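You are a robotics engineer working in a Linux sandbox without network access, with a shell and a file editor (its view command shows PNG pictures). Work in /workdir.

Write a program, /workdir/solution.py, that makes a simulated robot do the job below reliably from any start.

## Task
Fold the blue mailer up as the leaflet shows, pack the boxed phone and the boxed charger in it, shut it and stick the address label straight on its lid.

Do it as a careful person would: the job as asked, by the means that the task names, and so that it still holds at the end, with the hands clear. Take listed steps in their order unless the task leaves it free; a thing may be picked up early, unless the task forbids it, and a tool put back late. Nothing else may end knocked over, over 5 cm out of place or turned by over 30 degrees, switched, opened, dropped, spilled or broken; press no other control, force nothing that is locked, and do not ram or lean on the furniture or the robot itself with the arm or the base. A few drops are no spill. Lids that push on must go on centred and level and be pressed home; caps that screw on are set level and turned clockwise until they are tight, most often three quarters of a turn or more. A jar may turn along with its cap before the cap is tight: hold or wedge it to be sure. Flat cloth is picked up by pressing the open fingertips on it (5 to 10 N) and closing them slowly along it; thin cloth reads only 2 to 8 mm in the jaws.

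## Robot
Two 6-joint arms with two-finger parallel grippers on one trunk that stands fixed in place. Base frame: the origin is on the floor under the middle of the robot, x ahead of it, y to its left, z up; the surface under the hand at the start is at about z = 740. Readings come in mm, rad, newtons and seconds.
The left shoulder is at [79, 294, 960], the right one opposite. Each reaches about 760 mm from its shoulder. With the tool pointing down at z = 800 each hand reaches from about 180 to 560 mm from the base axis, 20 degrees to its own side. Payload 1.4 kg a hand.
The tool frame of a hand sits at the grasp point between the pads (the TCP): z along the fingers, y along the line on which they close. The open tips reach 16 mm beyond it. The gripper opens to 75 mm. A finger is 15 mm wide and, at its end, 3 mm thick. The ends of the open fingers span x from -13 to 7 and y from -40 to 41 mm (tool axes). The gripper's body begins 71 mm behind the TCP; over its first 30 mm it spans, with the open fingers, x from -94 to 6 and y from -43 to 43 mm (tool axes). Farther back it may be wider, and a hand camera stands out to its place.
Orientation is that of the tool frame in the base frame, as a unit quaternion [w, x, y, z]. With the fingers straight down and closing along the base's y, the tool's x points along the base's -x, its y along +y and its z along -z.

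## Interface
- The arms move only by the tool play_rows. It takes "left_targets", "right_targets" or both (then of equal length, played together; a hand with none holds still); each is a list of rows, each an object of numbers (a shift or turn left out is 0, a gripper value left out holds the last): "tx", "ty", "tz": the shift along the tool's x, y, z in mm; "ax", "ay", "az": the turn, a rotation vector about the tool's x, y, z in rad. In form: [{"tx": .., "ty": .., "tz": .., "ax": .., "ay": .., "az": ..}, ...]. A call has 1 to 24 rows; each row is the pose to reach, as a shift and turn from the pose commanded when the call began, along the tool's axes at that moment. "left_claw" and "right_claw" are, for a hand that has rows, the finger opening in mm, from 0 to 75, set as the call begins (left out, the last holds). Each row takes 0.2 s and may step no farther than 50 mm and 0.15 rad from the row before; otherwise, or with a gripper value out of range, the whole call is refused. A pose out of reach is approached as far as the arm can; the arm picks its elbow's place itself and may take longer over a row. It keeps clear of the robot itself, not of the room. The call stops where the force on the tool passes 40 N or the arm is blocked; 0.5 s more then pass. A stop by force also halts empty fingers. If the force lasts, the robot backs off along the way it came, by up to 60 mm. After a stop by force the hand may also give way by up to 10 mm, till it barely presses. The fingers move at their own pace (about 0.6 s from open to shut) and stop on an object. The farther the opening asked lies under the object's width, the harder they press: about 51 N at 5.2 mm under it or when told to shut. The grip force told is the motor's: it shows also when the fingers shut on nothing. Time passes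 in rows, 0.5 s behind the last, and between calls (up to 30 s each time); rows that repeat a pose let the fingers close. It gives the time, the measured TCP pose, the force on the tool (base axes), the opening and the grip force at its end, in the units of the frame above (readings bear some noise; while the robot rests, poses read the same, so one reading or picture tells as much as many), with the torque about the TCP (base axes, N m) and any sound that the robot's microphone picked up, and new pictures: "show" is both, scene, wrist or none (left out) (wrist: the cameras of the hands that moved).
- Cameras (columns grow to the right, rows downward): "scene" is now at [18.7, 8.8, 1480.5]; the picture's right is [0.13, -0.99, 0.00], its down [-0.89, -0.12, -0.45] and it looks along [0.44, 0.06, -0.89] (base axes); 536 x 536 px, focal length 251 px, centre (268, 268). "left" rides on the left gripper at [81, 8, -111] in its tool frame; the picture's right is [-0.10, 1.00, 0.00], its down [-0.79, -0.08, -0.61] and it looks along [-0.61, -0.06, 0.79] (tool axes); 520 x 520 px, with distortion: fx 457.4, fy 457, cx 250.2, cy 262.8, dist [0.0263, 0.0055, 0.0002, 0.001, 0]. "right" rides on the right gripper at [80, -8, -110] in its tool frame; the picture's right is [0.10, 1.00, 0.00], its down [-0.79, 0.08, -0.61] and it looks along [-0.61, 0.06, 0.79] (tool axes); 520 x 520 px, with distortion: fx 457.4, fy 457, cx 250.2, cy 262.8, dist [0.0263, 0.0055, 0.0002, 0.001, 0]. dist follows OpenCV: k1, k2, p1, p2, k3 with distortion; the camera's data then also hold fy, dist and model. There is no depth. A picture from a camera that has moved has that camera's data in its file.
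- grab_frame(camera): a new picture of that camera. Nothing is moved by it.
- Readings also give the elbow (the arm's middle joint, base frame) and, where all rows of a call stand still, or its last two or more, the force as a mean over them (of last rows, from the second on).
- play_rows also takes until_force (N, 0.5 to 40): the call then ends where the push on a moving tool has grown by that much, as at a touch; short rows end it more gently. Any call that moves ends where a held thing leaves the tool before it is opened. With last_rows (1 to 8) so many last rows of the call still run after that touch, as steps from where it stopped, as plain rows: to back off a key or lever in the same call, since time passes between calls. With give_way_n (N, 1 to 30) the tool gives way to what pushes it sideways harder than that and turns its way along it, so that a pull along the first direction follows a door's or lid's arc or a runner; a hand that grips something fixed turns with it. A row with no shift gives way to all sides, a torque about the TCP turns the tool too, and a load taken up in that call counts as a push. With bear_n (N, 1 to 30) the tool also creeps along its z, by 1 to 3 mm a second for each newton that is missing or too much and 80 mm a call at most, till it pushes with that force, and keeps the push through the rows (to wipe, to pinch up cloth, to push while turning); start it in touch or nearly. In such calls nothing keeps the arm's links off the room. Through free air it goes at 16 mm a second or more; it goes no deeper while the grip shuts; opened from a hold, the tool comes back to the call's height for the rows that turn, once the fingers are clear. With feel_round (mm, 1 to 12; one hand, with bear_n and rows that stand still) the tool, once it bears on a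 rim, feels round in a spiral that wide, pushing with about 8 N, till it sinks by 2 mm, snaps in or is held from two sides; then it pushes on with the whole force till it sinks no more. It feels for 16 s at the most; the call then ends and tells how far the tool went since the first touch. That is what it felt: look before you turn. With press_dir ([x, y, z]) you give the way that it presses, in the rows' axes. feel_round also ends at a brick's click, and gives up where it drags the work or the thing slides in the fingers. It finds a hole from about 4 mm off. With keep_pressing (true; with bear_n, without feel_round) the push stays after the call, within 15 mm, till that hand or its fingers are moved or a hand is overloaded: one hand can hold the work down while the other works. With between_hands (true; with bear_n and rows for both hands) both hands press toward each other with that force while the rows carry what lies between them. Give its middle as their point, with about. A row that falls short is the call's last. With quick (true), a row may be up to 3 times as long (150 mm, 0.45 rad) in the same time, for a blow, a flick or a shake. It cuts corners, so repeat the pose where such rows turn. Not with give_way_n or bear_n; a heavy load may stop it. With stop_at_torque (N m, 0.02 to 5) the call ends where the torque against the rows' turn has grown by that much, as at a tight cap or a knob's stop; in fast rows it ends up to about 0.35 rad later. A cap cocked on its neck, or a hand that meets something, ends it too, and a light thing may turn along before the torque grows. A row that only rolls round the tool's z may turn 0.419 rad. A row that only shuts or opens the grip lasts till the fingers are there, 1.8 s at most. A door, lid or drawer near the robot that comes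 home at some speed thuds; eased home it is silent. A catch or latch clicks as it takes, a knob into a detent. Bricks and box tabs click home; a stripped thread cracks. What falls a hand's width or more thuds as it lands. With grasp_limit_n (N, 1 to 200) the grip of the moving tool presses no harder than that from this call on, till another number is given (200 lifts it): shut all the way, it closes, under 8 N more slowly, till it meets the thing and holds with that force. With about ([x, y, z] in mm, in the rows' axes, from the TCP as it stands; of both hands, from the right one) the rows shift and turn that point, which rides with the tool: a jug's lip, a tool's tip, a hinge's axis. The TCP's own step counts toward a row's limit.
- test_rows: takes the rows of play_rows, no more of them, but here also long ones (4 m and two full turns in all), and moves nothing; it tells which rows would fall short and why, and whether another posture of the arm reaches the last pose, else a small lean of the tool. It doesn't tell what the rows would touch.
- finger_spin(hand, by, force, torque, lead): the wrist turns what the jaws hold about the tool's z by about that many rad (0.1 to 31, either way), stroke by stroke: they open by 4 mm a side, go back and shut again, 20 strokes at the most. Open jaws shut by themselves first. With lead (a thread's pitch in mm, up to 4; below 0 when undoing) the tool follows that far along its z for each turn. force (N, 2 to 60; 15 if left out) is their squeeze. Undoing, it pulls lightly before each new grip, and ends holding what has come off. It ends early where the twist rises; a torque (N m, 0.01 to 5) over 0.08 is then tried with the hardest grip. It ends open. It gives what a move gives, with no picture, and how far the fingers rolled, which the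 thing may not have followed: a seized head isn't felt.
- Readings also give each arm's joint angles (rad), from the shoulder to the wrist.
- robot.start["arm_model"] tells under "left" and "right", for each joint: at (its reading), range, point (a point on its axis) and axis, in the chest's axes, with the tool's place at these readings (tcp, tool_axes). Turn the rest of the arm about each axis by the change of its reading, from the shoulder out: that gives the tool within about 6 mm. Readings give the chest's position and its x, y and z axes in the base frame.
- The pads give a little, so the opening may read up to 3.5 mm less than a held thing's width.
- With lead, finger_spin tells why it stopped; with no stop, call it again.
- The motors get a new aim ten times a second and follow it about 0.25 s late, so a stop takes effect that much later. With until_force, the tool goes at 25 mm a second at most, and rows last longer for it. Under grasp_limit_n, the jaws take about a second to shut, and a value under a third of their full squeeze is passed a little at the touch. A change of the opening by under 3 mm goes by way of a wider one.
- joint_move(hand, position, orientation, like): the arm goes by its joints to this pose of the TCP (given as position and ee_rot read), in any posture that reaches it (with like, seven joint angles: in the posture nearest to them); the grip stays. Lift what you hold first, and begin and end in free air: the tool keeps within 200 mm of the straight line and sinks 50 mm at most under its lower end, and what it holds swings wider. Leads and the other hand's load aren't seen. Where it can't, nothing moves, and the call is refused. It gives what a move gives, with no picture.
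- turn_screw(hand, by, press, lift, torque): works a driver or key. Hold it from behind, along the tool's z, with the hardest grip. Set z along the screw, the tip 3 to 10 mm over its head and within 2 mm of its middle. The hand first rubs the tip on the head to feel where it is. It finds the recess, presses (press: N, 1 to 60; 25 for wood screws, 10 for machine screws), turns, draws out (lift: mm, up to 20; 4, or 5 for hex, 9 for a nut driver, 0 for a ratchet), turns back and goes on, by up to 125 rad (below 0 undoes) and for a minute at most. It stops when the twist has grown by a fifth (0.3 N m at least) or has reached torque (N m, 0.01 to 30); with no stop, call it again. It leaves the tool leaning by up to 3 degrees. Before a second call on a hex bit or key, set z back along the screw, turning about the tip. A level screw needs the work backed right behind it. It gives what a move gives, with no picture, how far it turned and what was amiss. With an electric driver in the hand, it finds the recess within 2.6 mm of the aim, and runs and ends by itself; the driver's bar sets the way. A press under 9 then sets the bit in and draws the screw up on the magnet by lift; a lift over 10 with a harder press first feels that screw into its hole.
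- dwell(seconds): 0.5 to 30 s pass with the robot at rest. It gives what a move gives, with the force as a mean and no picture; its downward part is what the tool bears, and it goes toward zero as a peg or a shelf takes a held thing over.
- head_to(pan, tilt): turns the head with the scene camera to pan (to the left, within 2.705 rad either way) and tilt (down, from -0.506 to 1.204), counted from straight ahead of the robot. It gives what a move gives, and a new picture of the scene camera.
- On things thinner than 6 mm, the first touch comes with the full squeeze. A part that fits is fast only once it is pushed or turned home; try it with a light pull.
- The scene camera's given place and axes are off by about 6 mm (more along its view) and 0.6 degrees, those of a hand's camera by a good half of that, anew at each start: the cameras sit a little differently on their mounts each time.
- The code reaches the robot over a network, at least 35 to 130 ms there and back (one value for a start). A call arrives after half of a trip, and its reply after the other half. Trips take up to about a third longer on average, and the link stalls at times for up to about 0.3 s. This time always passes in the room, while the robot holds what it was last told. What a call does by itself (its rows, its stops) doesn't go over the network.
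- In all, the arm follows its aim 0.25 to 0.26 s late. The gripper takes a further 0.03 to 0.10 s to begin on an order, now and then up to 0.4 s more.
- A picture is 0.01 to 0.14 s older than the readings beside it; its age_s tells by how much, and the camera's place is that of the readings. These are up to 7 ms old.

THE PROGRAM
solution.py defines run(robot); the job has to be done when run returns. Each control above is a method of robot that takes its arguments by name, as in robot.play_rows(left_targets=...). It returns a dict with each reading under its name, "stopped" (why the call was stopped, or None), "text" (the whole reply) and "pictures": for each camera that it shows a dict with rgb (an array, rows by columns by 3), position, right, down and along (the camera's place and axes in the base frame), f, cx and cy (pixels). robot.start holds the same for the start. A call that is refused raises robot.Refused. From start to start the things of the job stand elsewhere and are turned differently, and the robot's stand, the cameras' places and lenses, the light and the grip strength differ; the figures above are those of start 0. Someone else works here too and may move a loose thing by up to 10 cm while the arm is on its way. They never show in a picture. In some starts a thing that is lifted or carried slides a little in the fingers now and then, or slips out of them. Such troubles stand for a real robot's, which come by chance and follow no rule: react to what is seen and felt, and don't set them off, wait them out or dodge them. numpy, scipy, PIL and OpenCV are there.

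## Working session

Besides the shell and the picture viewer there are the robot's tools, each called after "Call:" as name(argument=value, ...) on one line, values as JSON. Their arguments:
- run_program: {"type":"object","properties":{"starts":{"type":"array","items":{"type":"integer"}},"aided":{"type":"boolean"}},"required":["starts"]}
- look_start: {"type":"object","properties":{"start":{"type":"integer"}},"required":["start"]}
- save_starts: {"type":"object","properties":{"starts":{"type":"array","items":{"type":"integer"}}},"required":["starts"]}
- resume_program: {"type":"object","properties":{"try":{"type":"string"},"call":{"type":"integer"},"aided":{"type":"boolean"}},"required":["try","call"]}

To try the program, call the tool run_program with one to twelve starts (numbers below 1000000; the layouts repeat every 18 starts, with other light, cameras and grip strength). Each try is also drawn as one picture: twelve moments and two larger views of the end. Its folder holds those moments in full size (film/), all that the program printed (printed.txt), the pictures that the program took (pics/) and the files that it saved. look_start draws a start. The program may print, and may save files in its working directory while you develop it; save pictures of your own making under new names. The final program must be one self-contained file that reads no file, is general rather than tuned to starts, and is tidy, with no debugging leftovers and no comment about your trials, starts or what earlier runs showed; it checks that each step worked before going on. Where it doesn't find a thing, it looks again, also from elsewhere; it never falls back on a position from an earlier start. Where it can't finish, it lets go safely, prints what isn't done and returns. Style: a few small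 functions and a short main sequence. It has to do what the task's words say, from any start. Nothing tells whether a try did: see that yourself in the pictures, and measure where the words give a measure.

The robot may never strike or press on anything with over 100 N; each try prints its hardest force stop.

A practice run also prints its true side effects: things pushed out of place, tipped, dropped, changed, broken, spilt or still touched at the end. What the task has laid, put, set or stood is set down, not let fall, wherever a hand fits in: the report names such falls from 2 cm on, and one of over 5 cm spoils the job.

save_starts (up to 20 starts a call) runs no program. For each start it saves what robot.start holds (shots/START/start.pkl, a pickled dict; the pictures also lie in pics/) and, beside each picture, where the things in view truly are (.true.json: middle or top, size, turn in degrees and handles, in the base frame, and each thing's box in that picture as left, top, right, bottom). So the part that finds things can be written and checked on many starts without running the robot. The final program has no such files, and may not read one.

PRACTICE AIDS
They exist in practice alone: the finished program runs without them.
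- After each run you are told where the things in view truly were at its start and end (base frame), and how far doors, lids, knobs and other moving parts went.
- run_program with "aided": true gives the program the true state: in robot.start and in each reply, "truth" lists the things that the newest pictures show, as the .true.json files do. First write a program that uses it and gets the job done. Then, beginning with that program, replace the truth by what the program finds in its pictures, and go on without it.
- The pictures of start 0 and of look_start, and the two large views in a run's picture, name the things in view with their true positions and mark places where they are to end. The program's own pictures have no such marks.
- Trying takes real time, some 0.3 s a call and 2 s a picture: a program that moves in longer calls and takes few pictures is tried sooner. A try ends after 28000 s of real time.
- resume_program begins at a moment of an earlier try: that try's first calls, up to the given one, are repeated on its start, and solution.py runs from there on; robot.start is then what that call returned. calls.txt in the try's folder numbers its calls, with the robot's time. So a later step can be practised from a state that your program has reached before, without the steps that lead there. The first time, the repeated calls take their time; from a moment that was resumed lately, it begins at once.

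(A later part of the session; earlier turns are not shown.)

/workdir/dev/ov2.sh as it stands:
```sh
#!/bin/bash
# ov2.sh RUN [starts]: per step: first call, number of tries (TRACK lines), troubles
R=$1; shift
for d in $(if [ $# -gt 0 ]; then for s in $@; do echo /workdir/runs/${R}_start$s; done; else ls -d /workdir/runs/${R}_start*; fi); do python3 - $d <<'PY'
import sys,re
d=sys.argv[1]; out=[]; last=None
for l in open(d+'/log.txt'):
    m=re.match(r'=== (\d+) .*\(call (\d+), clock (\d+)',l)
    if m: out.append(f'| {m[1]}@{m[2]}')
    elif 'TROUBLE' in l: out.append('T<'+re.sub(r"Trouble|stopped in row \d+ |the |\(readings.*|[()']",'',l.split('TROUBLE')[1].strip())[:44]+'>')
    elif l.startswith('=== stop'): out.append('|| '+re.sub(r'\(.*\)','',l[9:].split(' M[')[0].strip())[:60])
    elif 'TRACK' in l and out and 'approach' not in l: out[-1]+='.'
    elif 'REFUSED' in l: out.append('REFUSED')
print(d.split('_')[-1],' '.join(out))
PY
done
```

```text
truly, at the start (base frame, mm): blue mailer middle [403.0, 11.0, 741.0], turned -111.0 degrees; boxed phone middle [408.0, -277.0, 749.0], turned -83.0 degrees; blue mailer inside top [407.0, 10.0, 743.0], turned -111.0 degrees; boxed charger middle [563.0, -248.0, 750.0], turned -2.0 degrees; address label middle [356.0, 364.0, 815.0], turned -72.0 degrees; blue mailer right inner wall middle [333.0, -169.0, 741.0], turned to -0.0 degrees (shut 90.0, open 0.0); blue mailer front wall middle [326.0, 41.0, 741.0], turned to 0.0 degrees (shut 90.0, open 0.0); blue mailer right wall top middle [345.0, -138.0, 741.0], turned to -0.0 degrees (shut 90.0, open 0.0); blue mailer left front ear middle [368.0, 146.0, 741.0], turned to -0.0 degrees (shut 90.0, open 0.0); blue mailer right outer wall middle [358.0, -105.0, 741.0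], turned to -0.0 degrees (shut 90.0, open 0.0); blue mailer right back ear middle [438.0, -123.0, 741.0], turned to 0.0 degrees (shut 90.0, open 0.0); blue mailer left outer wall middle [448.0, 128.0, 741.0], turned to -0.0 degrees (shut 90.0, open 0.0); blue mailer right front ear middle [286.0, -64.0, 741.0], turned to -0.0 degrees (shut 90.0, open 0.0); blue mailer left wall top middle [461.0, 160.0, 741.0], turned to -0.0 degrees (shut 90.0, open 0.0); blue mailer right lid wing middle [518.0, -147.0, 741.0], turned to 0.0 degrees (shut 90.0, open 0.0); blue mailer left inner wall middle [473.0, 192.0, 741.0], turned to -0.0 degrees (shut 90.0, open 0.0)
truly, at the end (base frame, mm): address label middle [397.0, 173.0, 803.0], turned -91.0 degrees; blue mailer left wall top middle [380.0, 287.0, 807.0], turned to 53.7 degrees (shut 90.0, open 0.0); blue mailer left inner wall middle [380.0, 278.0, 779.0], turned to 114.1 degrees (shut 90.0, open 0.0); blue mailer front wall middle [319.0, 197.0, 772.0], turned to 74.7 degrees (shut 90.0, open 0.0); blue mailer lid middle [396.0, 196.0, 801.0], turned to 106.3 degrees (shut 90.0, open 0.0); blue mailer tuck flap middle [338.0, 197.0, 773.0], turned to 70.6 degrees (shut 90.0, open 0.0); label feeder middle [397.0, 378.0, 777.0], turned -72.0 degrees; blue mailer right wall top middle [377.0, 105.0, 807.0], turned to 53.6 degrees (shut 90.0, open 0.0); blue mailer right front ear middle [339.0, 107.0, 776.0], turned to 89.3 degrees (shut 90.0, open 0.0); blue mailer right inner wall middle [377.0, 115.0, 779.0], turned to 114.2 degrees (shut 90.0, open 0.0); blue mailer back wall middle [438.0, 195.0, 772.0], turned to 75.1 degrees (shut 90.0, open 0.0); blue mailer right lid wing middle [396.0, 119.0, 779.0], turned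 to 101.1 degrees (shut 90.0, open 0.0); blue mailer right outer wall middle [377.0, 103.0, 773.0], turned to 89.5 degrees (shut 90.0, open 0.0); blue mailer right back ear middle [414.0, 106.0, 776.0], turned to 89.2 degrees (shut 90.0, open 0.0)
truly, parts that move: blue mailer right inner wall turns from 90 (shut) to 0 (open) degrees: -0 at the start, -0 to 114.2 on the way, 114.2 at the end; blue mailer front wall turns from 90 (shut) to 0 (open) degrees: 0 at the start, 0 to 149 on the way, 74.7 at the end; blue mailer right wall top turns from 90 (shut) to 0 (open) degrees: -0 at the start, -0.5 to 88.7 on the way, 53.6 at the end; blue mailer left front ear turns from 90 (shut) to 0 (open) degrees: -0 at the start, -26.7 to 163.4 on the way, 89.3 at the end; blue mailer right outer wall turns from 90 (shut) to 0 (open) degrees: -0 at the start, -0.7 to 92.2 on the way, 89.5 at the end; blue mailer right back ear turns from 90 (shut) to 0 (open) degrees: 0 at the start, -27.5 to 164.2 on the way, 89.2 at the end; blue mailer left outer wall turns from 90 (shut) to 0 (open) degrees: -0 at the start, -0.1 to 93 on the way, 89.5 at the end; blue mailer right front ear turns from 90 (shut) to 0 (open) degrees: -0 at the start, -26.7 to 162.8 on the way, 89.3 at the end
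END 812 M[379 196 -1.1] ri=114 F=75 rt=54 lfe=89 ro=90 rbe=89 lo=90 rfe=89 lt=54 rw=101 li=114 B=75 Lid=106 Tk=71 lbe=89 lw=89

start 51: the program ran to its end; ended at 407 s after 202 calls; force stops 1, the hardest at 40 N; side effects: none; picture: runs/095_start51/film.png
truly, at the start (base frame, mm): blue mailer middle [295.0, 89.0, 741.0], turned -53.0 degrees; boxed phone middle [254.0, -272.0, 749.0], turned 104.0 degrees; blue mailer inside top [299.0, 92.0, 743.0], turned -53.0 degrees; boxed charger middle [449.0, -210.0, 750.0], turned -104.0 degrees; address label middle [293.0, 396.0, 815.0], turned -57.0 degrees; blue mailer right front ear middle [298.0, -50.0, 741.0], turned to -0.0 degrees (shut 90.0, open 0.0); blue mailer right inner wall middle [412.0, -66.0, 741.0], turned to -0.0 degrees (shut 90.0, open 0.0); blue mailer right wall top middle [391.0, -39.0, 741.0], turned to -0.0 degrees (shut 90.0, open 0.0); blue mailer right outer wall middle [370.0, -11.0, 741.0], turned to -0.0 degrees (shut 90.0, open 0.0); blue mailer left back ear middle [293.0, 228.0, 741.0], turned to 0.0 degrees (shut 90.0, open 0.0); blue mailer left outer wall middle [220.0, 189.0, 741.0], turned to -0.0 degrees (shut 90.0, open 0.0); blue mailer left wall top middle [200.0, 217.0, 741.0], turned to -0.0 degrees (shut 90.0, open 0.0); blue mailer back wall middle [362.0, 139.0, 741.0], turned to -0.0 degrees (shut 90.0, open 0.0); blue mailer left inner wall middle [179.0, 244.0, 741.0], turned to -0.0 degrees (shut 90.0, open 0.0); blue mailer front wall middle [229.0, 40.0, 741.0], turned to 0.0 degrees (shut 90.0, open 0.0); blue mailer left lid wing middle [364.0, 272.0, 741.0], turned to 0.0 degrees (shut 90.0, open 0.0)
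truly, at the end (base frame, mm): blue mailer middle [311.0, 31.0, 742.0], turned -88.0 degrees; boxed phone middle [254.0, -272.0, 749.0], turned 104.0 degrees; blue mailer inside top [315.0, 31.0, 743.0], turned -88.0 degrees; boxed charger middle [449.0, -210.0, 750.0], turned -104.0 degrees; address label middle [293.0, 396.0, 815.0], turned -57.0 degrees; blue mailer left inner wall middle [306.0, 224.0, 742.0], turned to -0.1 degrees (shut 90.0, open 0.0); blue mailer left wall top middle [307.0, 190.0, 742.0], turned to -0.0 degrees (shut 90.0, open 0.0); blue mailer right inner wall middle [316.0, -163.0, 742.0], turned to -0.0 degrees (shut 90.0, open 0.0); blue mailer right wall top middle [315.0, -129.0, 742.0], turned to -0.0 degrees (shut 90.0, open 0.0); blue mailer left outer wall middle [308.0, 156.0, 742.0], turned to 0.2 degrees (shut 90.0, open 0.0); blue mailer right outer wall middle [314.0, -94.0, 742.0], turned to 0.0 degrees (shut 90.0, open 0.0); blue mailer left back ear middle [390.0, 145.0, 742.0], turned to 0.4 degrees (shut 90.0, open 0.0); blue mailer right back ear middle [396.0, -80.0, 742.0], turned to 0.3 degrees (shut 90.0, open 0.0); blue mailer left front ear middle [227.0, 141.0, 742.0], turned to 0.1 degrees (shut 90.0, open 0.0); blue mailer right front ear middle [232.0, -84.0, 742.0], turned to 0.4 degrees (shut 90.0, open 0.0); label feeder middle [329.0, 419.0, 777.0], turned -57.0 degrees
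truly, parts that move: blue mailer right front ear turns from 90 (shut) to 0 (open) degrees: -0 at the start, -0 to 0.4 on the way, 0.4 at the end; blue mailer right inner wall turns from 90 (shut) to 0 (open) degrees: -0 at the start, -0 to 0.1 on the way, -0 at the end; blue mailer right wall top turns from 90 (shut) to 0 (open) degrees: -0 at the start, -0 to 0.1 on the way, -0 at the end; blue mailer right outer wall turns from 90 (shut) to 0 (open) degrees: -0 at the start, -0 to 0.3 on the way, 0 at the end; blue mailer left back ear turns from 90 (shut) to 0 (open) degrees: 0 at the start, 0 to 0.4 on the way, 0.4 at the end; blue mailer left outer wall turns from 90 (shut) to 0 (open) degrees: -0 at the start, -0 to 0.9 on the way, 0.2 at the end; blue mailer left wall top turns from 90 (shut) to 0 (open) degrees: -0 at the start, -0 to -0 on the way, -0 at the end; blue mailer back wall turns from 90 (shut) to 0 (open) degrees: -0 at the start, -0.1 to -0 on the way, -0 at the end
start the front wall FAILED Trouble('it does not work') 202 M[311 31 2.0]

start 52: the program ran to its end; ended at 1223 s after 608 calls; force stops 1, the hardest at 40 N; side effects: none; picture: runs/095_start52/film.png
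truly, at the start (base frame, mm): blue mailer middle [413.0, 56.0, 741.0], turned -54.0 degrees; boxed phone middle [326.0, -315.0, 749.0], turned -23.0 degrees; blue mailer inside top [416.0, 59.0, 743.0], turned -54.0 degrees; boxed charger middle [474.0, -217.0, 750.0], turned 163.0 degrees; address label middle [451.0, 334.0, 815.0], turned -66.0 degrees; blue mailer left outer wall middle [339.0, 157.0, 741.0], turned to -0.0 degrees (shut 90.0, open 0.0); blue mailer left wall top middle [319.0, 186.0, 741.0], turned to -0.0 degrees (shut 90.0, open 0.0); blue mailer left back ear middle [413.0, 195.0, 741.0], turned to 0.0 degrees (shut 90.0, open 0.0); blue mailer left inner wall middle [299.0, 213.0, 741.0], turned to -0.0 degrees (shut 90.0, open 0.0); blue mailer left front ear middle [281.0, 99.0, 741.0], turned to -0.0 degrees (shut 90.0, open 0.0); blue mailer right front ear middle [413.0, -83.0, 741.0], turned to -0.0 degrees (shut 90.0, open 0.0); blue mailer back wall middle [480.0, 105.0, 741.0], turned to -0.0 degrees (shut 90.0, open 0.0); blue mailer left lid wing middle [484.0, 238.0, 741.0], turned to 0.0 degrees (shut 90.0, open 0.0); blue mailer front wall middle [346.0, 8.0, 741.0], turned to 0.0 degrees (shut 90.0, open 0.0); blue mailer lid middle [546.0, 153.0, 741.0], turned to -0.0 degrees (shut 90.0, open 0.0); blue mailer right outer wall middle [487.0, -45.0, 741.0], turned to -0.0 degrees (shut 90.0, open 0.0)
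truly, at the end (base frame, mm): blue mailer middle [371.0, 9.0, 741.0], turned -90.0 degrees; boxed phone middle [379.0, -395.0, 749.0], turned -10.0 degrees; blue mailer inside top [375.0, 9.0, 743.0], turned -90.0 degrees; boxed charger middle [527.0, -283.0, 750.0], turned 165.0 degrees; address label middle [451.0, 334.0, 815.0], turned -66.0 degrees; blue mailer right lid wing middle [435.0, -96.0, 854.0], turned to 8.0 degrees (shut 90.0, open 0.0); blue mailer left lid wing middle [435.0, 114.0, 854.0], turned to 10.1 degrees (shut 90.0, open 0.0); blue mailer right inner wall middle [370.0, -148.0, 784.0], turned to 85.9 degrees (shut 90.0, open 0.0); blue mailer tuck flap middle [446.0, 9.0, 930.0], turned to 10.0 degrees (shut 90.0, open 0.0); blue mailer left wall top middle [371.0, 99.0, 805.0], turned to 77.0 degrees (shut 90.0, open 0.0); blue mailer right back ear middle [404.0, -84.0, 774.0], turned to 81.7 degrees (shut 90.0, open 0.0); blue mailer right wall top middle [370.0, -150.0, 753.0], turned to 2.6 degrees (shut 90.0, open 0.0); blue mailer left outer wall middle [371.0, 103.0, 773.0], turned to 89.6 degrees (shut 90.0, open 0.0); blue mailer left back ear middle [404.0, 99.0, 774.0], turned to 89.4 degrees (shut 90.0, open 0.0); blue mailer left inner wall middle [371.0, 96.0, 775.0], turned to 102.2 degrees (shut 90.0, open 0.0); blue mailer right front ear middle [337.0, -85.0, 774.0], turned to 79.4 degrees (shut 90.0, open 0.0)
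truly, parts that move: blue mailer left outer wall turns from 90 (shut) to 0 (open) degrees: -0 at the start, -0 to 92.9 on the way, 89.6 at the end; blue mailer left wall top turns from 90 (shut) to 0 (open) degrees: -0 at the start, -0.5 to 81.8 on the way, 77 at the end; blue mailer left back ear turns from 90 (shut) to 0 (open) degrees: 0 at the start, -27.6 to 157.2 on the way, 89.4 at the end; blue mailer left inner wall turns from 90 (shut) to 0 (open) degrees: -0 at the start, -0.4 to 112 on the way, 102.2 at the end; blue mailer left front ear turns from 90 (shut) to 0 (open) degrees: -0 at the start, -22.2 to 162.8 on the way, 89.4 at the end; blue mailer right front ear turns from 90 (shut) to 0 (open) degrees: -0 at the start, -22.2 to 155.1 on the way, 79.4 at the end; blue mailer back wall turns from 90 (shut) to 0 (open) degrees: -0 at the start, -0.3 to 147.7 on the way, 82.1 at the end; blue mailer left lid wing turns from 90 (shut) to 0 (open) degrees: 0 at the start, 0 to 32.5 on the way, 10.1 at the end
fold the right wall FAILED Trouble('it does not work') 608 M[371 9 0.0] lo=90 lt=77 lbe=89 li=102 lfe=89 rfe=79 B=82 lw=10 F=83 ro=10 rt=3 ri=86 rbe=82 rw=8 Tk=10

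start 53: the program ran to its end; ended at 1099 s after 529 calls; force stops 0; side effects: none; picture: runs/095_start53/film.png
truly, at the start (base frame, mm): blue mailer middle [362.0, 111.0, 741.0], turned -106.0 degrees; boxed phone middle [363.0, -242.0, 749.0], turned -59.0 degrees; blue mailer inside top [366.0, 110.0, 743.0], turned -106.0 degrees; boxed charger middle [548.0, -146.0, 750.0], turned 154.0 degrees; address label middle [393.0, 434.0, 815.0], turned -82.0 degrees; blue mailer right inner wall middle [308.0, -75.0, 741.0], turned to -0.0 degrees (shut 90.0, open 0.0); blue mailer right wall top middle [317.0, -43.0, 741.0], turned to -0.0 degrees (shut 90.0, open 0.0); blue mailer right front ear middle [252.0, 26.0, 741.0], turned to -0.0 degrees (shut 90.0, open 0.0); blue mailer right outer wall middle [327.0, -9.0, 741.0], turned to -0.0 degrees (shut 90.0, open 0.0); blue mailer left front ear middle [316.0, 242.0, 741.0], turned to -0.0 degrees (shut 90.0, open 0.0); blue mailer right back ear middle [409.0, -20.0, 741.0], turned to 0.0 degrees (shut 90.0, open 0.0); blue mailer left outer wall middle [398.0, 231.0, 741.0], turned to -0.0 degrees (shut 90.0, open 0.0); blue mailer front wall middle [283.0, 134.0, 741.0], turned to 0.0 degrees (shut 90.0, open 0.0); blue mailer left wall top middle [408.0, 264.0, 741.0], turned to -0.0 degrees (shut 90.0, open 0.0); blue mailer left inner wall middle [417.0, 297.0, 741.0], turned to -0.0 degrees (shut 90.0, open 0.0); blue mailer left back ear middle [472.0, 196.0, 741.0], turned to 0.0 degrees (shut 90.0, open 0.0)
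truly, at the end (base frame, mm): blue mailer middle [378.0, 28.0, 741.0], turned -85.0 degrees; boxed phone middle [360.0, -303.0, 749.0], turned -56.0 degrees; blue mailer inside top [382.0, 29.0, 743.0], turned -85.0 degrees; boxed charger middle [439.0, -227.0, 750.0], turned 135.0 degrees; address label middle [393.0, 434.0, 815.0], turned -82.0 degrees; blue mailer left lid wing middle [459.0, 141.0, 847.0], turned to 0.0 degrees (shut 90.0, open 0.0); blue mailer right lid wing middle [474.0, -69.0, 849.0], turned to 9.1 degrees (shut 90.0, open 0.0); blue mailer tuck flap middle [495.0, 38.0, 920.0], turned to -1.3 degrees (shut 90.0, open 0.0); blue mailer left back ear middle [433.0, 146.0, 769.0], turned to -6.8 degrees (shut 90.0, open 0.0); blue mailer right front ear middle [346.0, -67.0, 777.0], turned to 83.5 degrees (shut 90.0, open 0.0); blue mailer right back ear middle [442.0, -78.0, 772.0], turned to 19.4 degrees (shut 90.0, open 0.0); blue mailer left front ear middle [330.0, 116.0, 777.0], turned to 84.9 degrees (shut 90.0, open 0.0); blue mailer lid middle [468.0, 36.0, 848.0], turned to 0.7 degrees (shut 90.0, open 0.0); blue mailer left inner wall middle [362.0, 221.0, 742.0], turned to -0.0 degrees (shut 90.0, open 0.0); blue mailer right inner wall middle [395.0, -165.0, 742.0], turned to 0.0 degrees (shut 90.0, open 0.0); blue mailer left wall top middle [365.0, 188.0, 742.0], turned to -0.0 degrees (shut 90.0, open 0.0)
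truly, parts that move: blue mailer right inner wall turns from 90 (shut) to 0 (open) degrees: -0 at the start, -0.3 to 0.4 on the way, 0 at the end; blue mailer right wall top turns from 90 (shut) to 0 (open) degrees: -0 at the start, -0.4 to 0.4 on the way, 0 at the end; blue mailer right front ear turns from 90 (shut) to 0 (open) degrees: -0 at the start, -21.9 to 161.7 on the way, 83.5 at the end; blue mailer right outer wall turns from 90 (shut) to 0 (open) degrees: -0 at the start, -0.7 to 0.9 on the way, 0 at the end; blue mailer left front ear turns from 90 (shut) to 0 (open) degrees: -0 at the start, -21.9 to 165.4 on the way, 84.9 at the end; blue mailer right back ear turns from 90 (shut) to 0 (open) degrees: 0 at the start, -25.3 to 42.4 on the way, 19.4 at the end; blue mailer left outer wall turns from 90 (shut) to 0 (open) degrees: -0 at the start, -0 to 0.8 on the way, 0.1 at the end; blue mailer front wall turns from 90 (shut) to 0 (open) degrees: 0 at the start, 0 to 147.3 on the way, 70.8 at the end
fold the right back ear FAILED Trouble('it does not work') 529 M[378 28 5.0] rfe=84 lfe=85 rbe=19 F=71 lbe=-7 B=70 rw=9
```

```bash
cd /workdir; bash dev/ov2.sh 095
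```

```text
start36 | 0@59.... | 1@91.. | 2@116. | 3@132. | 4@145. | 5@167.. | 6@194.. | 7@223. | 8@247.. | 9@275. | 10@343.. | 11@397... | 12@457. | 13@484.. | 14@504.. | 15@528.. | 16@551. | 17@586......... || END
start37 | 0@59.......... | 1@161.. | 2@186. | 3@203 | 4@203. | 5@225.. | 6@252.. | 7@280. | 8@304.. | 9@332.... T<it does not work> || fold the left wall FAILED Trouble
start39 | 0@60......... | 1@141.. | 2@166. | 3@183. | 4@196. | 5@218.. | 6@246.. | 7@275. | 8@299.. | 9@328. | 10@385......... | 11@501. | 12@530. | 13@557..... | 14@601.. | 15@625.. | 16@648. | 17@688.. T<label cannot be found>. T<label cannot be found>. T<label cannot be found>. T<label cannot be found> T<hands cannot get clear, or a thing is lost> || stick the label on FAILED Trouble
start42 | 0@59......... | 1@131.. | 2@156. | 3@173. | 4@186...... | 5@251.. | 6@285.. | 7@318. | 8@346.. | 9@376........ T<it does not work> || fold the left wall FAILED Trouble
start44 | 0@61............... | 1@191.. | 2@216. | 3@232. | 4@249...... | 5@320........ | 6@403.. | 7@437. | 8@465.. | 9@496. T<left hand: force on tool passed its limit at>............ | 10@695.......... T<side does not come off table>.............. | 11@960.... | 12@1015. | 13@1044.. | 14@1063.. | 15@1091.. | 16@1114. | 17@1153.. T<label cannot be found>. T<label cannot be found>. T<label cannot be found>. T<label cannot be found> T<hands cannot get clear, or a thing is lost> || stick the label on FAILED Trouble
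start45 | 0@59............. | 1@182.. | 2@206. | 3@222. | 4@234. | 5@256.. | 6@284.. | 7@314. | 8@338.. | 9@368 T<left hand: force on tool passed its limit at>.......... T<it does not work> || fold the left wall FAILED Trouble
start47 | 0@59............ | 1@165.. | 2@190. | 3@206. | 4@220......... | 5@312.. | 6@350.. | 7@383. | 8@411.. | 9@447 T<left hand: force on tool passed its limit at>.. T<left hand: force on tool passed its limit at>........... T<left hand: force on tool passed its limit at>............ | 10@763...................... | 11@986.... | 12@1040. | 13@1067.. | 14@1087.. | 15@1111.. | 16@1135. | 17@1174..... || END
start49 | 0@59.......... | 1@165..... | 2@213. | 3@229. | 4@242. | 5@264.. | 6@293.. | 7@325. | 8@348.. | 9@381.... T<it does not work> || fold the left wall FAILED Trouble
start50 | 0@59......... | 1@143.. | 2@168. | 3@185. | 4@199. | 5@225......... | 6@348.. | 7@380. | 8@402.. | 9@431. | 10@493.. | 11@555. | 12@584.. | 13@641.. | 14@661.. | 15@684.. | 16@707. | 17@746.. || END
start51 | 0@62................. T<it does not work> || start the front wall FAILED Trouble
start52 | 0@59............. | 1@186.. | 2@214. | 3@231 | 4@231. | 5@253.. | 6@286.. | 7@314. | 8@337.. | 9@369. | 10@432........ T<it does not work> || fold the right wall FAILED Trouble
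start53 | 0@59.............. | 1@203.. | 2@228. | 3@244. | 4@257. | 5@279....... | 6@361.. | 7@392........ T<it does not work> || fold the right back ear FAILED Trouble
```

```bash
cd /workdir; cat src/p4_fold.py
```

```text
# ---------------------------------------------------------------- holding and sliding

# Where one hand pins the mailer while the other works on its left: pose, jaws, wrench, and the height to come down from.
HOLDS = {'far wall': (at([2, -205, 3], tilt(90, 0, -30)), 66, [0, 0, -22, 0, 264, 0], 30),
         'base': (at([-10, -38, 4], tilt(90, -5, -30)), 0, [0, 3, -21], 85),
         'goods': (at([-8, -18, 42], tilt(90, -20, -30)), 0, [0, 0, -20], 50),
         'wall': (at([-10, -89.5, 66], tilt(0, 0, -35)), 0, [0, 0, -24], 30)}


def hold(cell, side, spot):
    """Pin the mailer with the hand of the other side, and return the hand of this side for the work."""
    if cell.held != (HAND[-side], spot):
        release(cell)
        T, jaws, push, height = HOLDS[spot]
        holder = Hand(cell, HAND[-side], side)
        approach(holder, shift(T, z=height), jaws)
        holder.press(T, push)
        cell.held = holder.name, spot
    return Hand(cell, HAND[side], side)


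def release(cell):
    if cell.held:
        (hand, spot), cell.held = cell.held, None
        Hand(cell, hand).lift(HOLDS[spot][3])
        stand_by(cell, hand)


def two_tips(R, gape, first, second):
    """The wrench when the fingertip on the tool's +y side and the other one exert these forces."""
    return np.r_[np.add(first, second), np.cross(R[:, 1] * gape / 2, np.subtract(first, second))]


def side_touch(cell, side, point, target):
    """How easily, and in what pose, a hand puts its shut fingertips to a point on its side of the mailer and goes along to target."""
    space, flip, best = Space(cell, HAND[side], 0), np.diag([1, side, 1, 1]), (-np.inf, None)
    space.other = space.other + 1000 * np.r_[Z, 0]
    options = [(abs(yaw) / 30 + abs(to_x) / 10 + abs(to_y - 10 - point[2] * .7) / 10, at(point, tilt(yaw, to_x, to_y)))
               for yaw, to_x, to_y in product((0, -45, 45, -90, 90), (0, -15, 15, 30), (0, 10, 25))]
    for cost, T in sorted(options, key=lambda option: option[0]):
        if 8 - cost > best[0]:
            near = flip @ shift(T, 0, 14, 14) @ flip
            ease = min(8, space.ease([cell.mailer.pose @ near]), space.ease([target @ near], fixed=True))
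            best = max(best, (ease - cost, T), key=lambda option: option[0])
    return best


def clamp(cell, target):
    """The best pair of hand poses for taking the mailer by its side edges, by its flat ears, or by its finished sides."""
    points = [[x, 226, 0] for x in (0, 30, -30)] + [[x, 140, 0] for x in (-80, 80) if max(cell.angles['front'], cell.angles['back']) < 5]
    options = []
    for point in [[x, 98, 22] for x in (0, 15, -15)] if len(cell.seated) == 2 else points:
        eases, poses = zip(*(side_touch(cell, side, point, target) for side in (1, -1)))
        options.append((min(eases) - abs(point[0]) / 25, poses))
    return zip((Hand(cell, HAND[side], side) for side in (1, -1)), max(options, key=lambda option: option[0])[1])


def slide_mailer(cell, target):
    """Take the mailer between the fingertips of both hands and slide it over the table to the pose target."""
    def together(path, **options):
        cell.move({hand.name: hand.path(*path(T, -1.5 * Z * (T[2, 3] < 25), hand.flip @ way @ hand.flip)) for hand, T in touches}, **options)

    def carried_by(T, down, D):
        along = apply(D, T[:3, 3]) - T[:3, 3]
        rub = down + .6 * down[2] * -along / (np.linalg.norm(along) + 3)
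        return [(blend(np.eye(4), D, t) @ T, rub - 3 * blend(np.eye(4), D, t)[:3, 1]) for t in (.05, .25, .5, .75, 1)]

    touches, way = list(clamp(cell, target)), inv(cell.mailer.pose) @ target
    for hand, T in touches:
        approach(hand, shift(T, 0, 14, 20), 0)
    together(lambda T, down, D: [shift(T, 0, 14, 6)], settle=1)
    together(lambda T, down, D: [(shift(T, 0, 13, -1), down), (shift(T, z=-1), down - Y), (T, down - 3 * Y)], step=4)
    together(carried_by, step=12, hold=1)
    for _ in range(2):
        cell.move({name: [(arm.goal, arm.wrench + np.r_[(arm.goal - arm.pose)[:2, 3] / 5, 0, NIL])] for name, arm in cell.arms.items()}, hold=1)
    cell.mailer.pose = target
    together(lambda T, down, D: [(T, down), shift(T, 0, 14, 2), shift(T, 0, 18, 25)], step=8)


# ---------------------------------------------------------------- front and back wall

def round_crease(crease, way, angle, along, off=0.):
    """The point so far along a panel that stands at this angle, and so far off its outer face."""
    c, s = np.cos(np.radians(angle)), np.sin(np.radians(angle))
    return crease + along * (c * way + s * Z) + off * (s * way - c * Z)


def bear_down(hand, way):
    """Press an overfolded wall on, so that it springs back no farther than upright."""
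    for ahead, down, rows in ((3.5, 8, 0), (6, 14, 0), (7.5, 19, 0), (8, 23, 3)):
        hand.go((at(hand.tip(), hand.goal[:3, :3]), [way * ahead, 0, -down]), step=7, hold=rows)


def pry_front(cell):
    """One fingertip pins the base behind the crease while the other levers the front wall up by its edge."""
    def lever(point, lean, gape, pin=0, lift=0):
        R = tilt(np.interp(cell.mailer.pose[0, 3], (315, 338), (-76, -90)), lean)
        return at(point, R, gape / 2), two_tips(R, 63, -(pin + lift) * Z, lift * turn(Y, lean) @ Z)

    def pivot():
        return np.r_[hand.tip(hand.arm.width / 2)[:2], 3]

    hand, start = Hand(cell, 'left'), np.radians(cell.angles['front'])
    edge = np.array([-51.6 - 63 * np.cos(start), 45, 3])
    T, push = lever(edge + 70.5 * X, -3.5, 75, 21, -4)
    approach(hand, shift(T, z=25), 75)
    hand.press(T, push)
    for jaws in (58, 56.7, 55.4):
        if jaws == 58 or hand.arm.grip < 8:
            hand.go(lever(edge + 64 * X, -3.5, 64, 21, -4), jaws=jaws * np.cos(.8 * start), grip=25, hold=9)
    hand.go(lever(pivot(), 1, hand.arm.width, 18, 1), lever(pivot(), 14, hand.arm.width, 14, 8), step=4)
    point, gape = pivot(), hand.arm.width
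    lean = 36 if gape > 49 else 14
    hand.go(lever(point, lean, gape, 11, 6.4), jaws=43, grip=24, step=6)
    hand.go(lever(point + Z, lean, hand.arm.width + 6), jaws=hand.arm.width + 6)
    hand.go(lever(point + 8 * Z, lean, 70), lever(point + 70 * Z, 20, 70), jaws=70, step=12)


# By the back wall's angle: the fingertip along it, to the left and off it; the hand's tilt; the push across, along and to the right.
BACK_SWEEP = ((12, 178, 54, 20, 0, -20, 45, .1, 0, .2), (28, 178, 46, 20, 0, -18, 58, .8, 0, .7),
              (45, 178, 44, 15, 0, -8, 58, 1, 0, .5), (65, 178, 46, 10, 0, 0, 52, 1, 0, .2),
              (88, 170, 45, 7, 10, 5, 42, 1, .5, 0), (105, 145, 30, 6, 55, 14, 28, 1, 1, 0),
              (120, 90, 20, 5, 70, 18, 20, 1, 1.5, 0), (135, 58, 20, 5, 70, 12, 15, 1, 1.5, 0))


def behind_lid(angle, effort=1.):
    along, y, off, yaw, to_x, to_y, across, inward, right = lookup(angle, BACK_SWEEP)
    return (at(round_crease([51.6, y, 1.5], X, angle, along, off), tilt(yaw, to_x, to_y)),
            effort * (round_crease(NIL, X, angle, -inward, -400 / along * across) - right * Y))


def raise_back(cell):
    """Press on the started front wall, which rocks the lid off the table; reach under it and swing it up."""
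    def rocker(x, lean, jaw, front, rear):
        R = turn(Y, lean) @ tilt(90, 0, -15)
        return at([x, 0, 3], R, jaw), two_tips(R, 74, -front * Z, -rear * Z)

    release(cell)
    holder, hand = Hand(cell, 'right'), Hand(cell, 'left')
    T, push = rocker(-99, -14, 37.5, 7, 0)
    approach(holder, shift(T, z=25), 75)
    holder.go(shift(T, z=25), settle=1)
    holder.go(T, (T, push), step=5)
    hand.travel(at(round_crease([51.6, 105, 1.5], X, 12, 180, 28), tilt(0, -25, 30)), 0)
    hand.go(hand.goal, settle=1)
    hand.go(behind_lid(12, 0), step=12)
    holder.go(rocker(-99, -4, 37.5, 7, 2), rocker(-25, 6, -37.5, 0, 22), step=3)
    hand.go(*map(behind_lid, (28, 45, 65, 88)), step=12, hold=1)
    hand.go(behind_lid(65, .4), behind_lid(45, 0), behind_lid(35, 0), step=15)
    cell.angles['back'] = 39
    holder.lift()
    T, jaws, push, height = HOLDS['far wall']
    holder.travel(shift(T, z=height), jaws)
    holder.press(T, push)
    cell.held = 'right', 'far wall'


def at_front(point, lean, jaw=0):
    """The tool frame that puts the lower corner of a fingertip on a point, with the jaws across the front wall."""
    R = turn(Y, lean) @ tilt(-90, 0, 30)
    return at(point - 6 * R[:, 0], R, jaw)


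def on_front(angle, along, off=0., y=10):
    return round_crease([-51.6, y, 1.5], -X, angle, along, off)


def fork_front(hand, start):
    """Take the started front wall between the closing fingers, turn it in over the base and let it back."""
    def fork(angle):
        lean = -3 * (90 - angle) / (90 - start)
        slant = np.radians(angle - lean)
        point = on_front(angle, 63, 1.5) - depth * turn(Y, lean) @ Z
        return at_front(point, lean, -min(gape - 8, (depth * np.cos(slant) + 3) / np.sin(slant)) / 2), [0, 0, -5, 0, 200, 0]

    edge, inner = on_front(start, 63, 1.5), on_front(start, max(10, 63 - 22 / np.sin(np.radians(start))), -1.5)
    gape = inner[0] - edge[0] + 8
    depth = edge[2] - inner[2] - 2 + .05 * gape
    hand.travel(shift(at_front(inner, -3, gape / 2), z=30), gape)
    hand.press(at_front(inner, -3, gape / 2), -5 * Z)
    hand.go((fork(start)[0], -6 * Z), jaws=0, grip=25, hold=5)
    for angles in ((35, 45), (60, 75, 90)):
        hand.go(*[fork(max(angle, start)) for angle in angles], step=5.5)
    hand.go(*[(at_front(on_front(90 + lean, 63 - depth), lean), [0, 0, -6, 0, 200, 0]) for lean in (10, 20, 36)], jaws=0, grip=50, step=8)
    hand.go((at_front(on_front(115, 38, 2), 22, -12.5), [1, 0, -1]), jaws=25, step=6, hold=1)
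    hand.go(*[at_front(on_front(*spot), lean, -12.5) for *spot, lean in ((100, 38, 2, 10, 10), (75, 42, 3, 14, 0), (52, 52, 4, 22, 0))], step=10)


def fold_front(cell):
    """Bring the front wall up, sweep it in over the base and press it down."""
    hand, start = hold(cell, 1, 'far wall'), max(cell.angles['front'], 15)
    if start < 45:
        fork_front(hand, start)
    else:
        T = at_front(on_front(start - 12, 52, 4, 22), 0, -12.5)
        hand.travel(shift(T, z=40), 25)
        hand.go(T, step=12)
    hand.go(hand.goal, settle=1)
    hand.go(*[(at_front(on_front(angle, 54, 2, 22), lean, -12.5), [ahead, 0, -down])
              for angle, lean, ahead, down in ((72, 0, .5, 0), (92, 3, 1, .5), (110, 5, 1.3, 1.3), (128, 5, 1.5, 3))], step=8)
    bear_down(hand, 1)
    hand.go(*[shift(hand.pose, x, 0, z) for x, z in ((0, 0), (-14, 14), (-38, 24), (-62, 28), (-58, 70))], step=12)


def fold_back(cell):
    """Swing the lid over the base and press the back wall down."""
    hand, start = hold(cell, 1, 'far wall'), min(cell.angles['back'], 85)
    hand.travel(shift(behind_lid(start - 6)[0], y=62), 0)
    hand.go(behind_lid(start - 6, 0), step=15)
    hand.go(*[behind_lid(angle) for angle in (45, 65, 88, 105, 115) if angle > start], step=12)
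    hand.go(behind_lid(120, .7), (behind_lid(135)[0], [-1.5, 0, -2.5]), step=7)
    bear_down(hand, -1)
    hand.go(hand.pose)
    hand.go(*[behind_lid(angle, 0) for angle in (135, 120, 105, 88)], shift(behind_lid(88)[0], 25), step=20)


# ---------------------------------------------------------------- ears and side walls

# By an ear's angle: that of its wall, which gives way, and the hand's tilt at the back and at the front.
EAR_SWEEP = ((-34, 78, 20, 15, 42, 60, -22, 37), (-12, 78, 20, 15, 44, 60, -22, 38), (15, 80, 20, 10, 45, 60, -24, 40),
             (45, 80, 20, 0, 47, 60, -25, 40), (70, 78, 20, -10, 48, 60, -25, 40), (95, 74, 20, -15, 50, 60, -24, 40),
             (120, 68, 20, -20, 50, 60, -20, 40), (140, 63, 20, -25, 50, 60, -15, 40), (155, 60, 20, -25, 50, 60, -13, 40))


def fold_ear(cell, wall, side):
    """Sweep an ear round with the shut fingertips, nearly onto its wall."""
    right_wall(cell, wall, side)
    hand, end, ear, path = hold(cell, side, 'base'), ENDS[wall], (wall + ' ear', 1), []
    for angle, leaning, *tilts in EAR_SWEEP:
        panel = folded({wall: leaning, ear: angle})[ear]
        T = at(apply(panel, [end * 69, 125 if angle < 80 else 123, -6]), tilt(*tilts[:3] if end > 0 else tilts[3:]))
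        path.append((shift(T, z=max(0, 20 - apply(T, 16 * Z)[2])), 1.4 * (angle > 0) * panel[:3, 2]))
    hand.travel(shift(path[0][0], 0, 35, 15), 0)
    hand.go(path[0], step=12, settle=1)
    hand.go(path[1], step=8)
    for T, push in path[2:6]:
        hand.follow(T, push, within=6)
    hand.go(*path[6:], step=6)
    hand.go(*[shift(hand.goal, -end * x, y, z) for x, y, z in (NIL, (25, -3, 8), (40, 20, 45))], step=20)
    cell.angles.update({wall: 60, (wall + ' ear', side): 85})
    right_wall(cell, wall, side)


def right_wall(cell, wall, side, least=73):
    """Bring a wall that was pushed out upright again, the back one by the lid's wing."""
    if cell.angles[wall] < least:
        hand, end = hold(cell, side, 'base'), ENDS[wall]
        T = at([54, 122, 122], tilt(0, -14, 20)) if end > 0 else at([-64, 60, 48], tilt(30, -10, 25))
        hand.travel(shift(T, end * (20 + T[2, 3] / 45 * (90 - cell.angles[wall])), 2), 0)
        hand.go((T, -1.5 * end * X), step=12)
        hand.go(shift(T, 18 * end, 2), shift(T, 18 * end, 40, 15), step=20)
        cell.angles[wall] = 83


def squeeze(hand, T, back, grip):
    """Shut the jaws on a flap and its wall, and let the flap spring back toward x by back."""
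    hand.go(T, jaws=0, grip=grip, step=4, hold=9)
    hand.go(shift(T, back), jaws=44, hold=2)


def start_side(hand):
    """Push along the inner wall and lift its far edge by the friction of one pad, until its crease has given."""
    def edge(angle, inward, up):
        return at(round_crease([-27, 160, 0], Y, angle, 63.3), tilt(0, 0, 9), 15), round_crease(NIL, Y, angle, -inward, -up)

    T = edge(0, 0, 0)[0]
    for push in (9.5, 11, 8.5, 12):
        hand.travel(shift(T, 0, 12, 25), 30)
        hand.go(shift(T, 0, 12, 6), step=12, settle=1)
        hand.go((shift(T, 0, 12, -1), -4 * Z), (T, [0, -3, -4]), (T, [0, -push, -4]), (T, [0, -push, -1]), step=4)
        hand.go(edge(6, push, 1), edge(16, push, 1.8), edge(28, push, 2.3), edge(40, push - 1, 2), edge(52, push - 2, 1.7), step=5)
        lifted = np.linalg.norm(hand.tip(15)[1:] - [160, 0]) > 54
        hand.go(hand.pose, shift(hand.pose, 0, 12, 16), step=12)
        if lifted:
            return
    raise Trouble('the side does not come off the table')


# Paths of the pushing fingertip at a side: its place (y, z), the hand's tilt, and the push (y, z).
RAISE = ((225, 4, -8, 10, -4, .3), (222, 25, -12, 10, -3.7, 0), (214, 45, -16, 10, -3.3, -.3), (203, 64, -21, 12, -2.9, -.5),
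         (189, 79, -25, 15, -2.3, -.6), (174, 91, -25, 19, -1.6, -.4), (157, 100, -25, 23, -1.1, 0), (142, 98, -25, 26, -1, 0),
         (133, 86, -25, 26, -1, -.5), (123, 77, -25, 25, -1.3, -.5), (110, 76, -25, 22, -1.6, 0), (95, 77, -25, 18, -2, 0))
TAKE_AGAIN = ((102, 110, -25, 30, 0, 0), (102, 78, -25, 30, 0, 0), (45, 77, -25, 30, -2, 0))
ROLL_DOWN = ((70, 52, -25, 12, 0, -4), (68, 42, -25, 8, 0, -3), (68, 32, -25, 5, .5, -2))


def side_path(rows, gape):
    return [(at([-16, y, z], tilt(0, to_x, to_y), -gape / 2), [0, *push]) for y, z, to_x, to_y, *push in rows]


def raise_side(hand):
    """Reach under the far edge of a started side and swing it upright."""
    path = side_path(RAISE, 0)
    hand.travel(shift(path[0][0], 0, 14, 20), 0)
    hand.go(shift(path[0][0], y=10), step=12, settle=1)
    hand.go(path[0], step=3)
    hand.go(*path[1:5], step=10)
    hand.go(*path[5:8], step=10)
    hand.go(*path[8:], step=8)
    for gape in (13, 26, 40):
        hand.go(*side_path(RAISE[-1:], gape), jaws=gape, step=12, hold=1)


def bend_top(hand):
    """Roll the inner wall over with the inner finger, which bears so close to the top crease that this one gives."""
    crease, force, last = np.array([-16, 95.5, 64.6]), 3, 180
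    for _ in range(14):
        _, y, z = hand.tip(-20) - crease
        angle = max(105, np.degrees(np.arctan2(z, y)) % 360)
        if angle > 200:
            break
        force, last = min(force + 2 * (angle < last + 6), 14), angle
        hand.go((at(round_crease(crease, Y, angle + 7, 16), tilt(0, -25, 18), -20), round_crease(NIL, Y, angle, -force / 6, -force)), step=4)


def fold_side(cell, side):
    """Raise the outer wall and fold the inner wall over the ears; a side that has sprung back is taken between both fingers."""
    for wall in ENDS:
        right_wall(cell, wall, side, 73 if cell.seated else 90)
    hand, (outer, top, inner) = hold(cell, side, 'base'), (cell.angles[name, side] for name in ('outer', 'top', 'inner'))
    if outer > 30 and top + inner > 60:
        path = side_path(TAKE_AGAIN, 60)
        hand.travel(path[0][0], 60)
        hand.go(*path[1:], step=8)
        hand.go(*side_path([(61, 67, -25, 30, -1.5, 0)], 40), jaws=40, step=8, hold=1)
    else:
        if outer + (top + inner) / 2 < 6:
            start_side(hand)
        raise_side(hand)
        bend_top(hand)
    hand.go(*side_path(ROLL_DOWN, 40), step=6)
    hand.go(at([-20, 84, 26], tilt(0, -20)), jaws=24, step=4, hold=1)
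    seat_wall(hand, side)


def seat_wall(hand, side):
    """Pinch the doubled wall and drag its inner half down until the tab clicks into the base."""
    cell, T, drag = hand.cell, at([-29, 90, 30], tilt(0, -11)), [4, 0, -26]
    cell.heard = ''
    for _ in range(3):
        hand.go(shift(T, z=-9), jaws=22, step=4)
        hand.go((T, 3 * Z), jaws=7.5, step=4, hold=3)
        if not 10.8 < hand.arm.width < 20:
            break
    for grip in (17, 15, 19, 16, 21, 14, 18, 20, 16, 18) * (8 < hand.arm.width < 20):
        if 'click' in cell.heard:
            break
        hand.go(T, jaws=14, hold=2)
        hand.go(T, jaws=0, grip=grip, hold=6)
        if hand.arm.grip < 27:
            hand.go((T, drag), (shift(T, z=-6), drag), step=3, hold=2)
            hand.go(hand.pose)
    hand.go(hand.pose, jaws=max(22, min(hand.arm.width + 10, 75)), hold=1)
    hand.go(shift(T, -8, 0, 48), step=25)
    if 'click' in cell.heard:
        cell.seated.add(side)
        cell.angles.update({(name, side): angle for name, angle in SEATED.items()})
        hand.go(at([-14, 90, 80], tilt(0, -20)), jaws=0, step=15)
        hand.press(at([-14, 90, 68], tilt(0, -20)), -22 * Z)
        hand.lift()


# ---------------------------------------------------------------- the lid

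def fold_wing(cell, side):
    """Sweep the wing round with the rear finger, then squeeze it flat against the lid."""
    def sweep(angle):
        x, along, push = lookup(angle, ((-30, 62, 38, 0), (0, 54, 38, 1.2), (20, 45, 38, 2.2), (60, 45, 37, 2.2),
                                        (100, 49, 36, 2.2), (140, 50, 34, 1.8)))
        swung = turn(Z, angle)
        return at([x, 82.5, 108] + swung @ [5, along, 0], R, -31), -push * swung[:, 0]

    hand, R = hold(cell, side, 'goods'), tilt(-90, 0, 50)
    hand.travel(shift(sweep(-28)[0], 0, 60, 25), 62)
    hand.go(sweep(-28)[0], step=15, settle=1)
    for angles in ((0, 15, 30), (45, 60), (80, 100), (120, 140)):
        hand.go(*map(sweep, angles), step=7)
    squeeze(hand, at([51, 58, 108], R), -14, 30)
    hand.go(hand.goal @ frame(p=-75 * Z), step=15)


def fold_tuck(cell):
    """Pinch the flap at the top of the upright lid and roll it forward."""
    def pinch(tuck, back, lid, push):
        T = folded({'back': back, 'lid': lid, 'tuck': tuck})['tuck'] @ at([249, -35, 1.5], R)
        return T, [push, 0, 0, 0, -150 * (push > 0), 0]

    hold(cell, -1, 'wall')
    hand, fingers = Hand(cell, 'right'), np.array([-1, 1, 0]) / np.sqrt(2)
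    R, start = np.c_[np.cross(Z, fingers), Z, fingers], np.clip(cell.angles['tuck'], 0, 45)
    T = pinch(start, 87, 0, 0)[0]
    hand.travel(shift(T, 0, -60, 35), 50)
    hand.go(T, step=15, settle=1)
    hand.go(T, jaws=0, grip=45, hold=4)
    hand.go(pinch(max(start, 20), 85, -2, .7), pinch(50, 83, -6, 1.5), step=8)
    hand.go(pinch(75, 83, -9, 2), pinch(98, 83, -12, 2), step=8)
    hand.go(pinch(75, 86, -3, 0), pinch(55, 90, 0, 0), step=10)
    hand.go(hand.goal, jaws=40, hold=2)
    hand.go(hand.goal @ frame(p=-50 * Z), step=15)


def shut_lid(cell):
    """Swing the lid down from behind, curl its flap in with the front finger, and steer the flap into the box."""
    def panels(lid, tuck=0):
        return folded({'back': 91, 'lid': lid - 1, 'tuck': tuck})

    def on_lid(lid, lean, gape, to_y=-27):
        return at(apply(panels(lid)['lid'], [198, 38, -1.5]), tilt(90, -lean, to_y), -gape / 2)

    def on_both(lid, tuck, along):
        span = apply(panels(lid)['lid'], [198, 38, -1.5]) - apply(panels(lid, tuck)['tuck'], [215 + along, 38, -.5])
        return on_lid(lid, np.degrees(np.arctan2(span[2], span[0])), np.linalg.norm(span)), np.linalg.norm(span)

    def shove(lid, force):
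        return force * panels(lid)['lid'][:3, 2]

    hold(cell, -1, 'wall')
    hand, start = Hand(cell, 'right'), np.clip(cell.angles['lid'] + cell.angles['back'] - 90, 0, 50)
    hand.travel(on_lid(start - 24, 10, 0, -30), 0)
    hand.go(hand.goal, settle=1)
    hand.go(*[(on_lid(lid, lean, 0), shove(lid, force)) for lid, lean, force in ((0, 8, 1), (15, 5, 2.5), (30, 0, 2.8), (40, -8, 2.5))
              if lid >= min(start, 40)], step=10)
    push = hand.follow(on_lid(40, -10, 28), shove(40, 1.5), tries=1, jaws=28)
    push = hand.follow(on_lid(40, -10, 54), push, jaws=54)
    for tuck, along in ((58, 42), (70, 41), (82, 40), (94, 39), (106, 38), (116, 36)):
        T, gape = on_both(42, tuck, along)
        push = hand.follow(T, push + .8 * panels(42, tuck)['tuck'][:3, 2], jaws=gape)
    for lid in (50, 58, 66):
        push = hand.follow(on_both(lid, 116, 36)[0], push)
    hand.go((on_lid(68, 30, 48), shove(68, 2.5) + 2 * X), jaws=48, step=8)
    hand.go((on_lid(70, 5, 60), shove(70, 3)), jaws=60, step=8)
    hand.go((on_lid(80, 0, 60), shove(80, 4)), (on_lid(90, -3, 60, -35), shove(90, 6)), step=6)
    hand.go((hand.goal, shove(90, 12)), step=4, hold=2)
    hand.lift(40)
```

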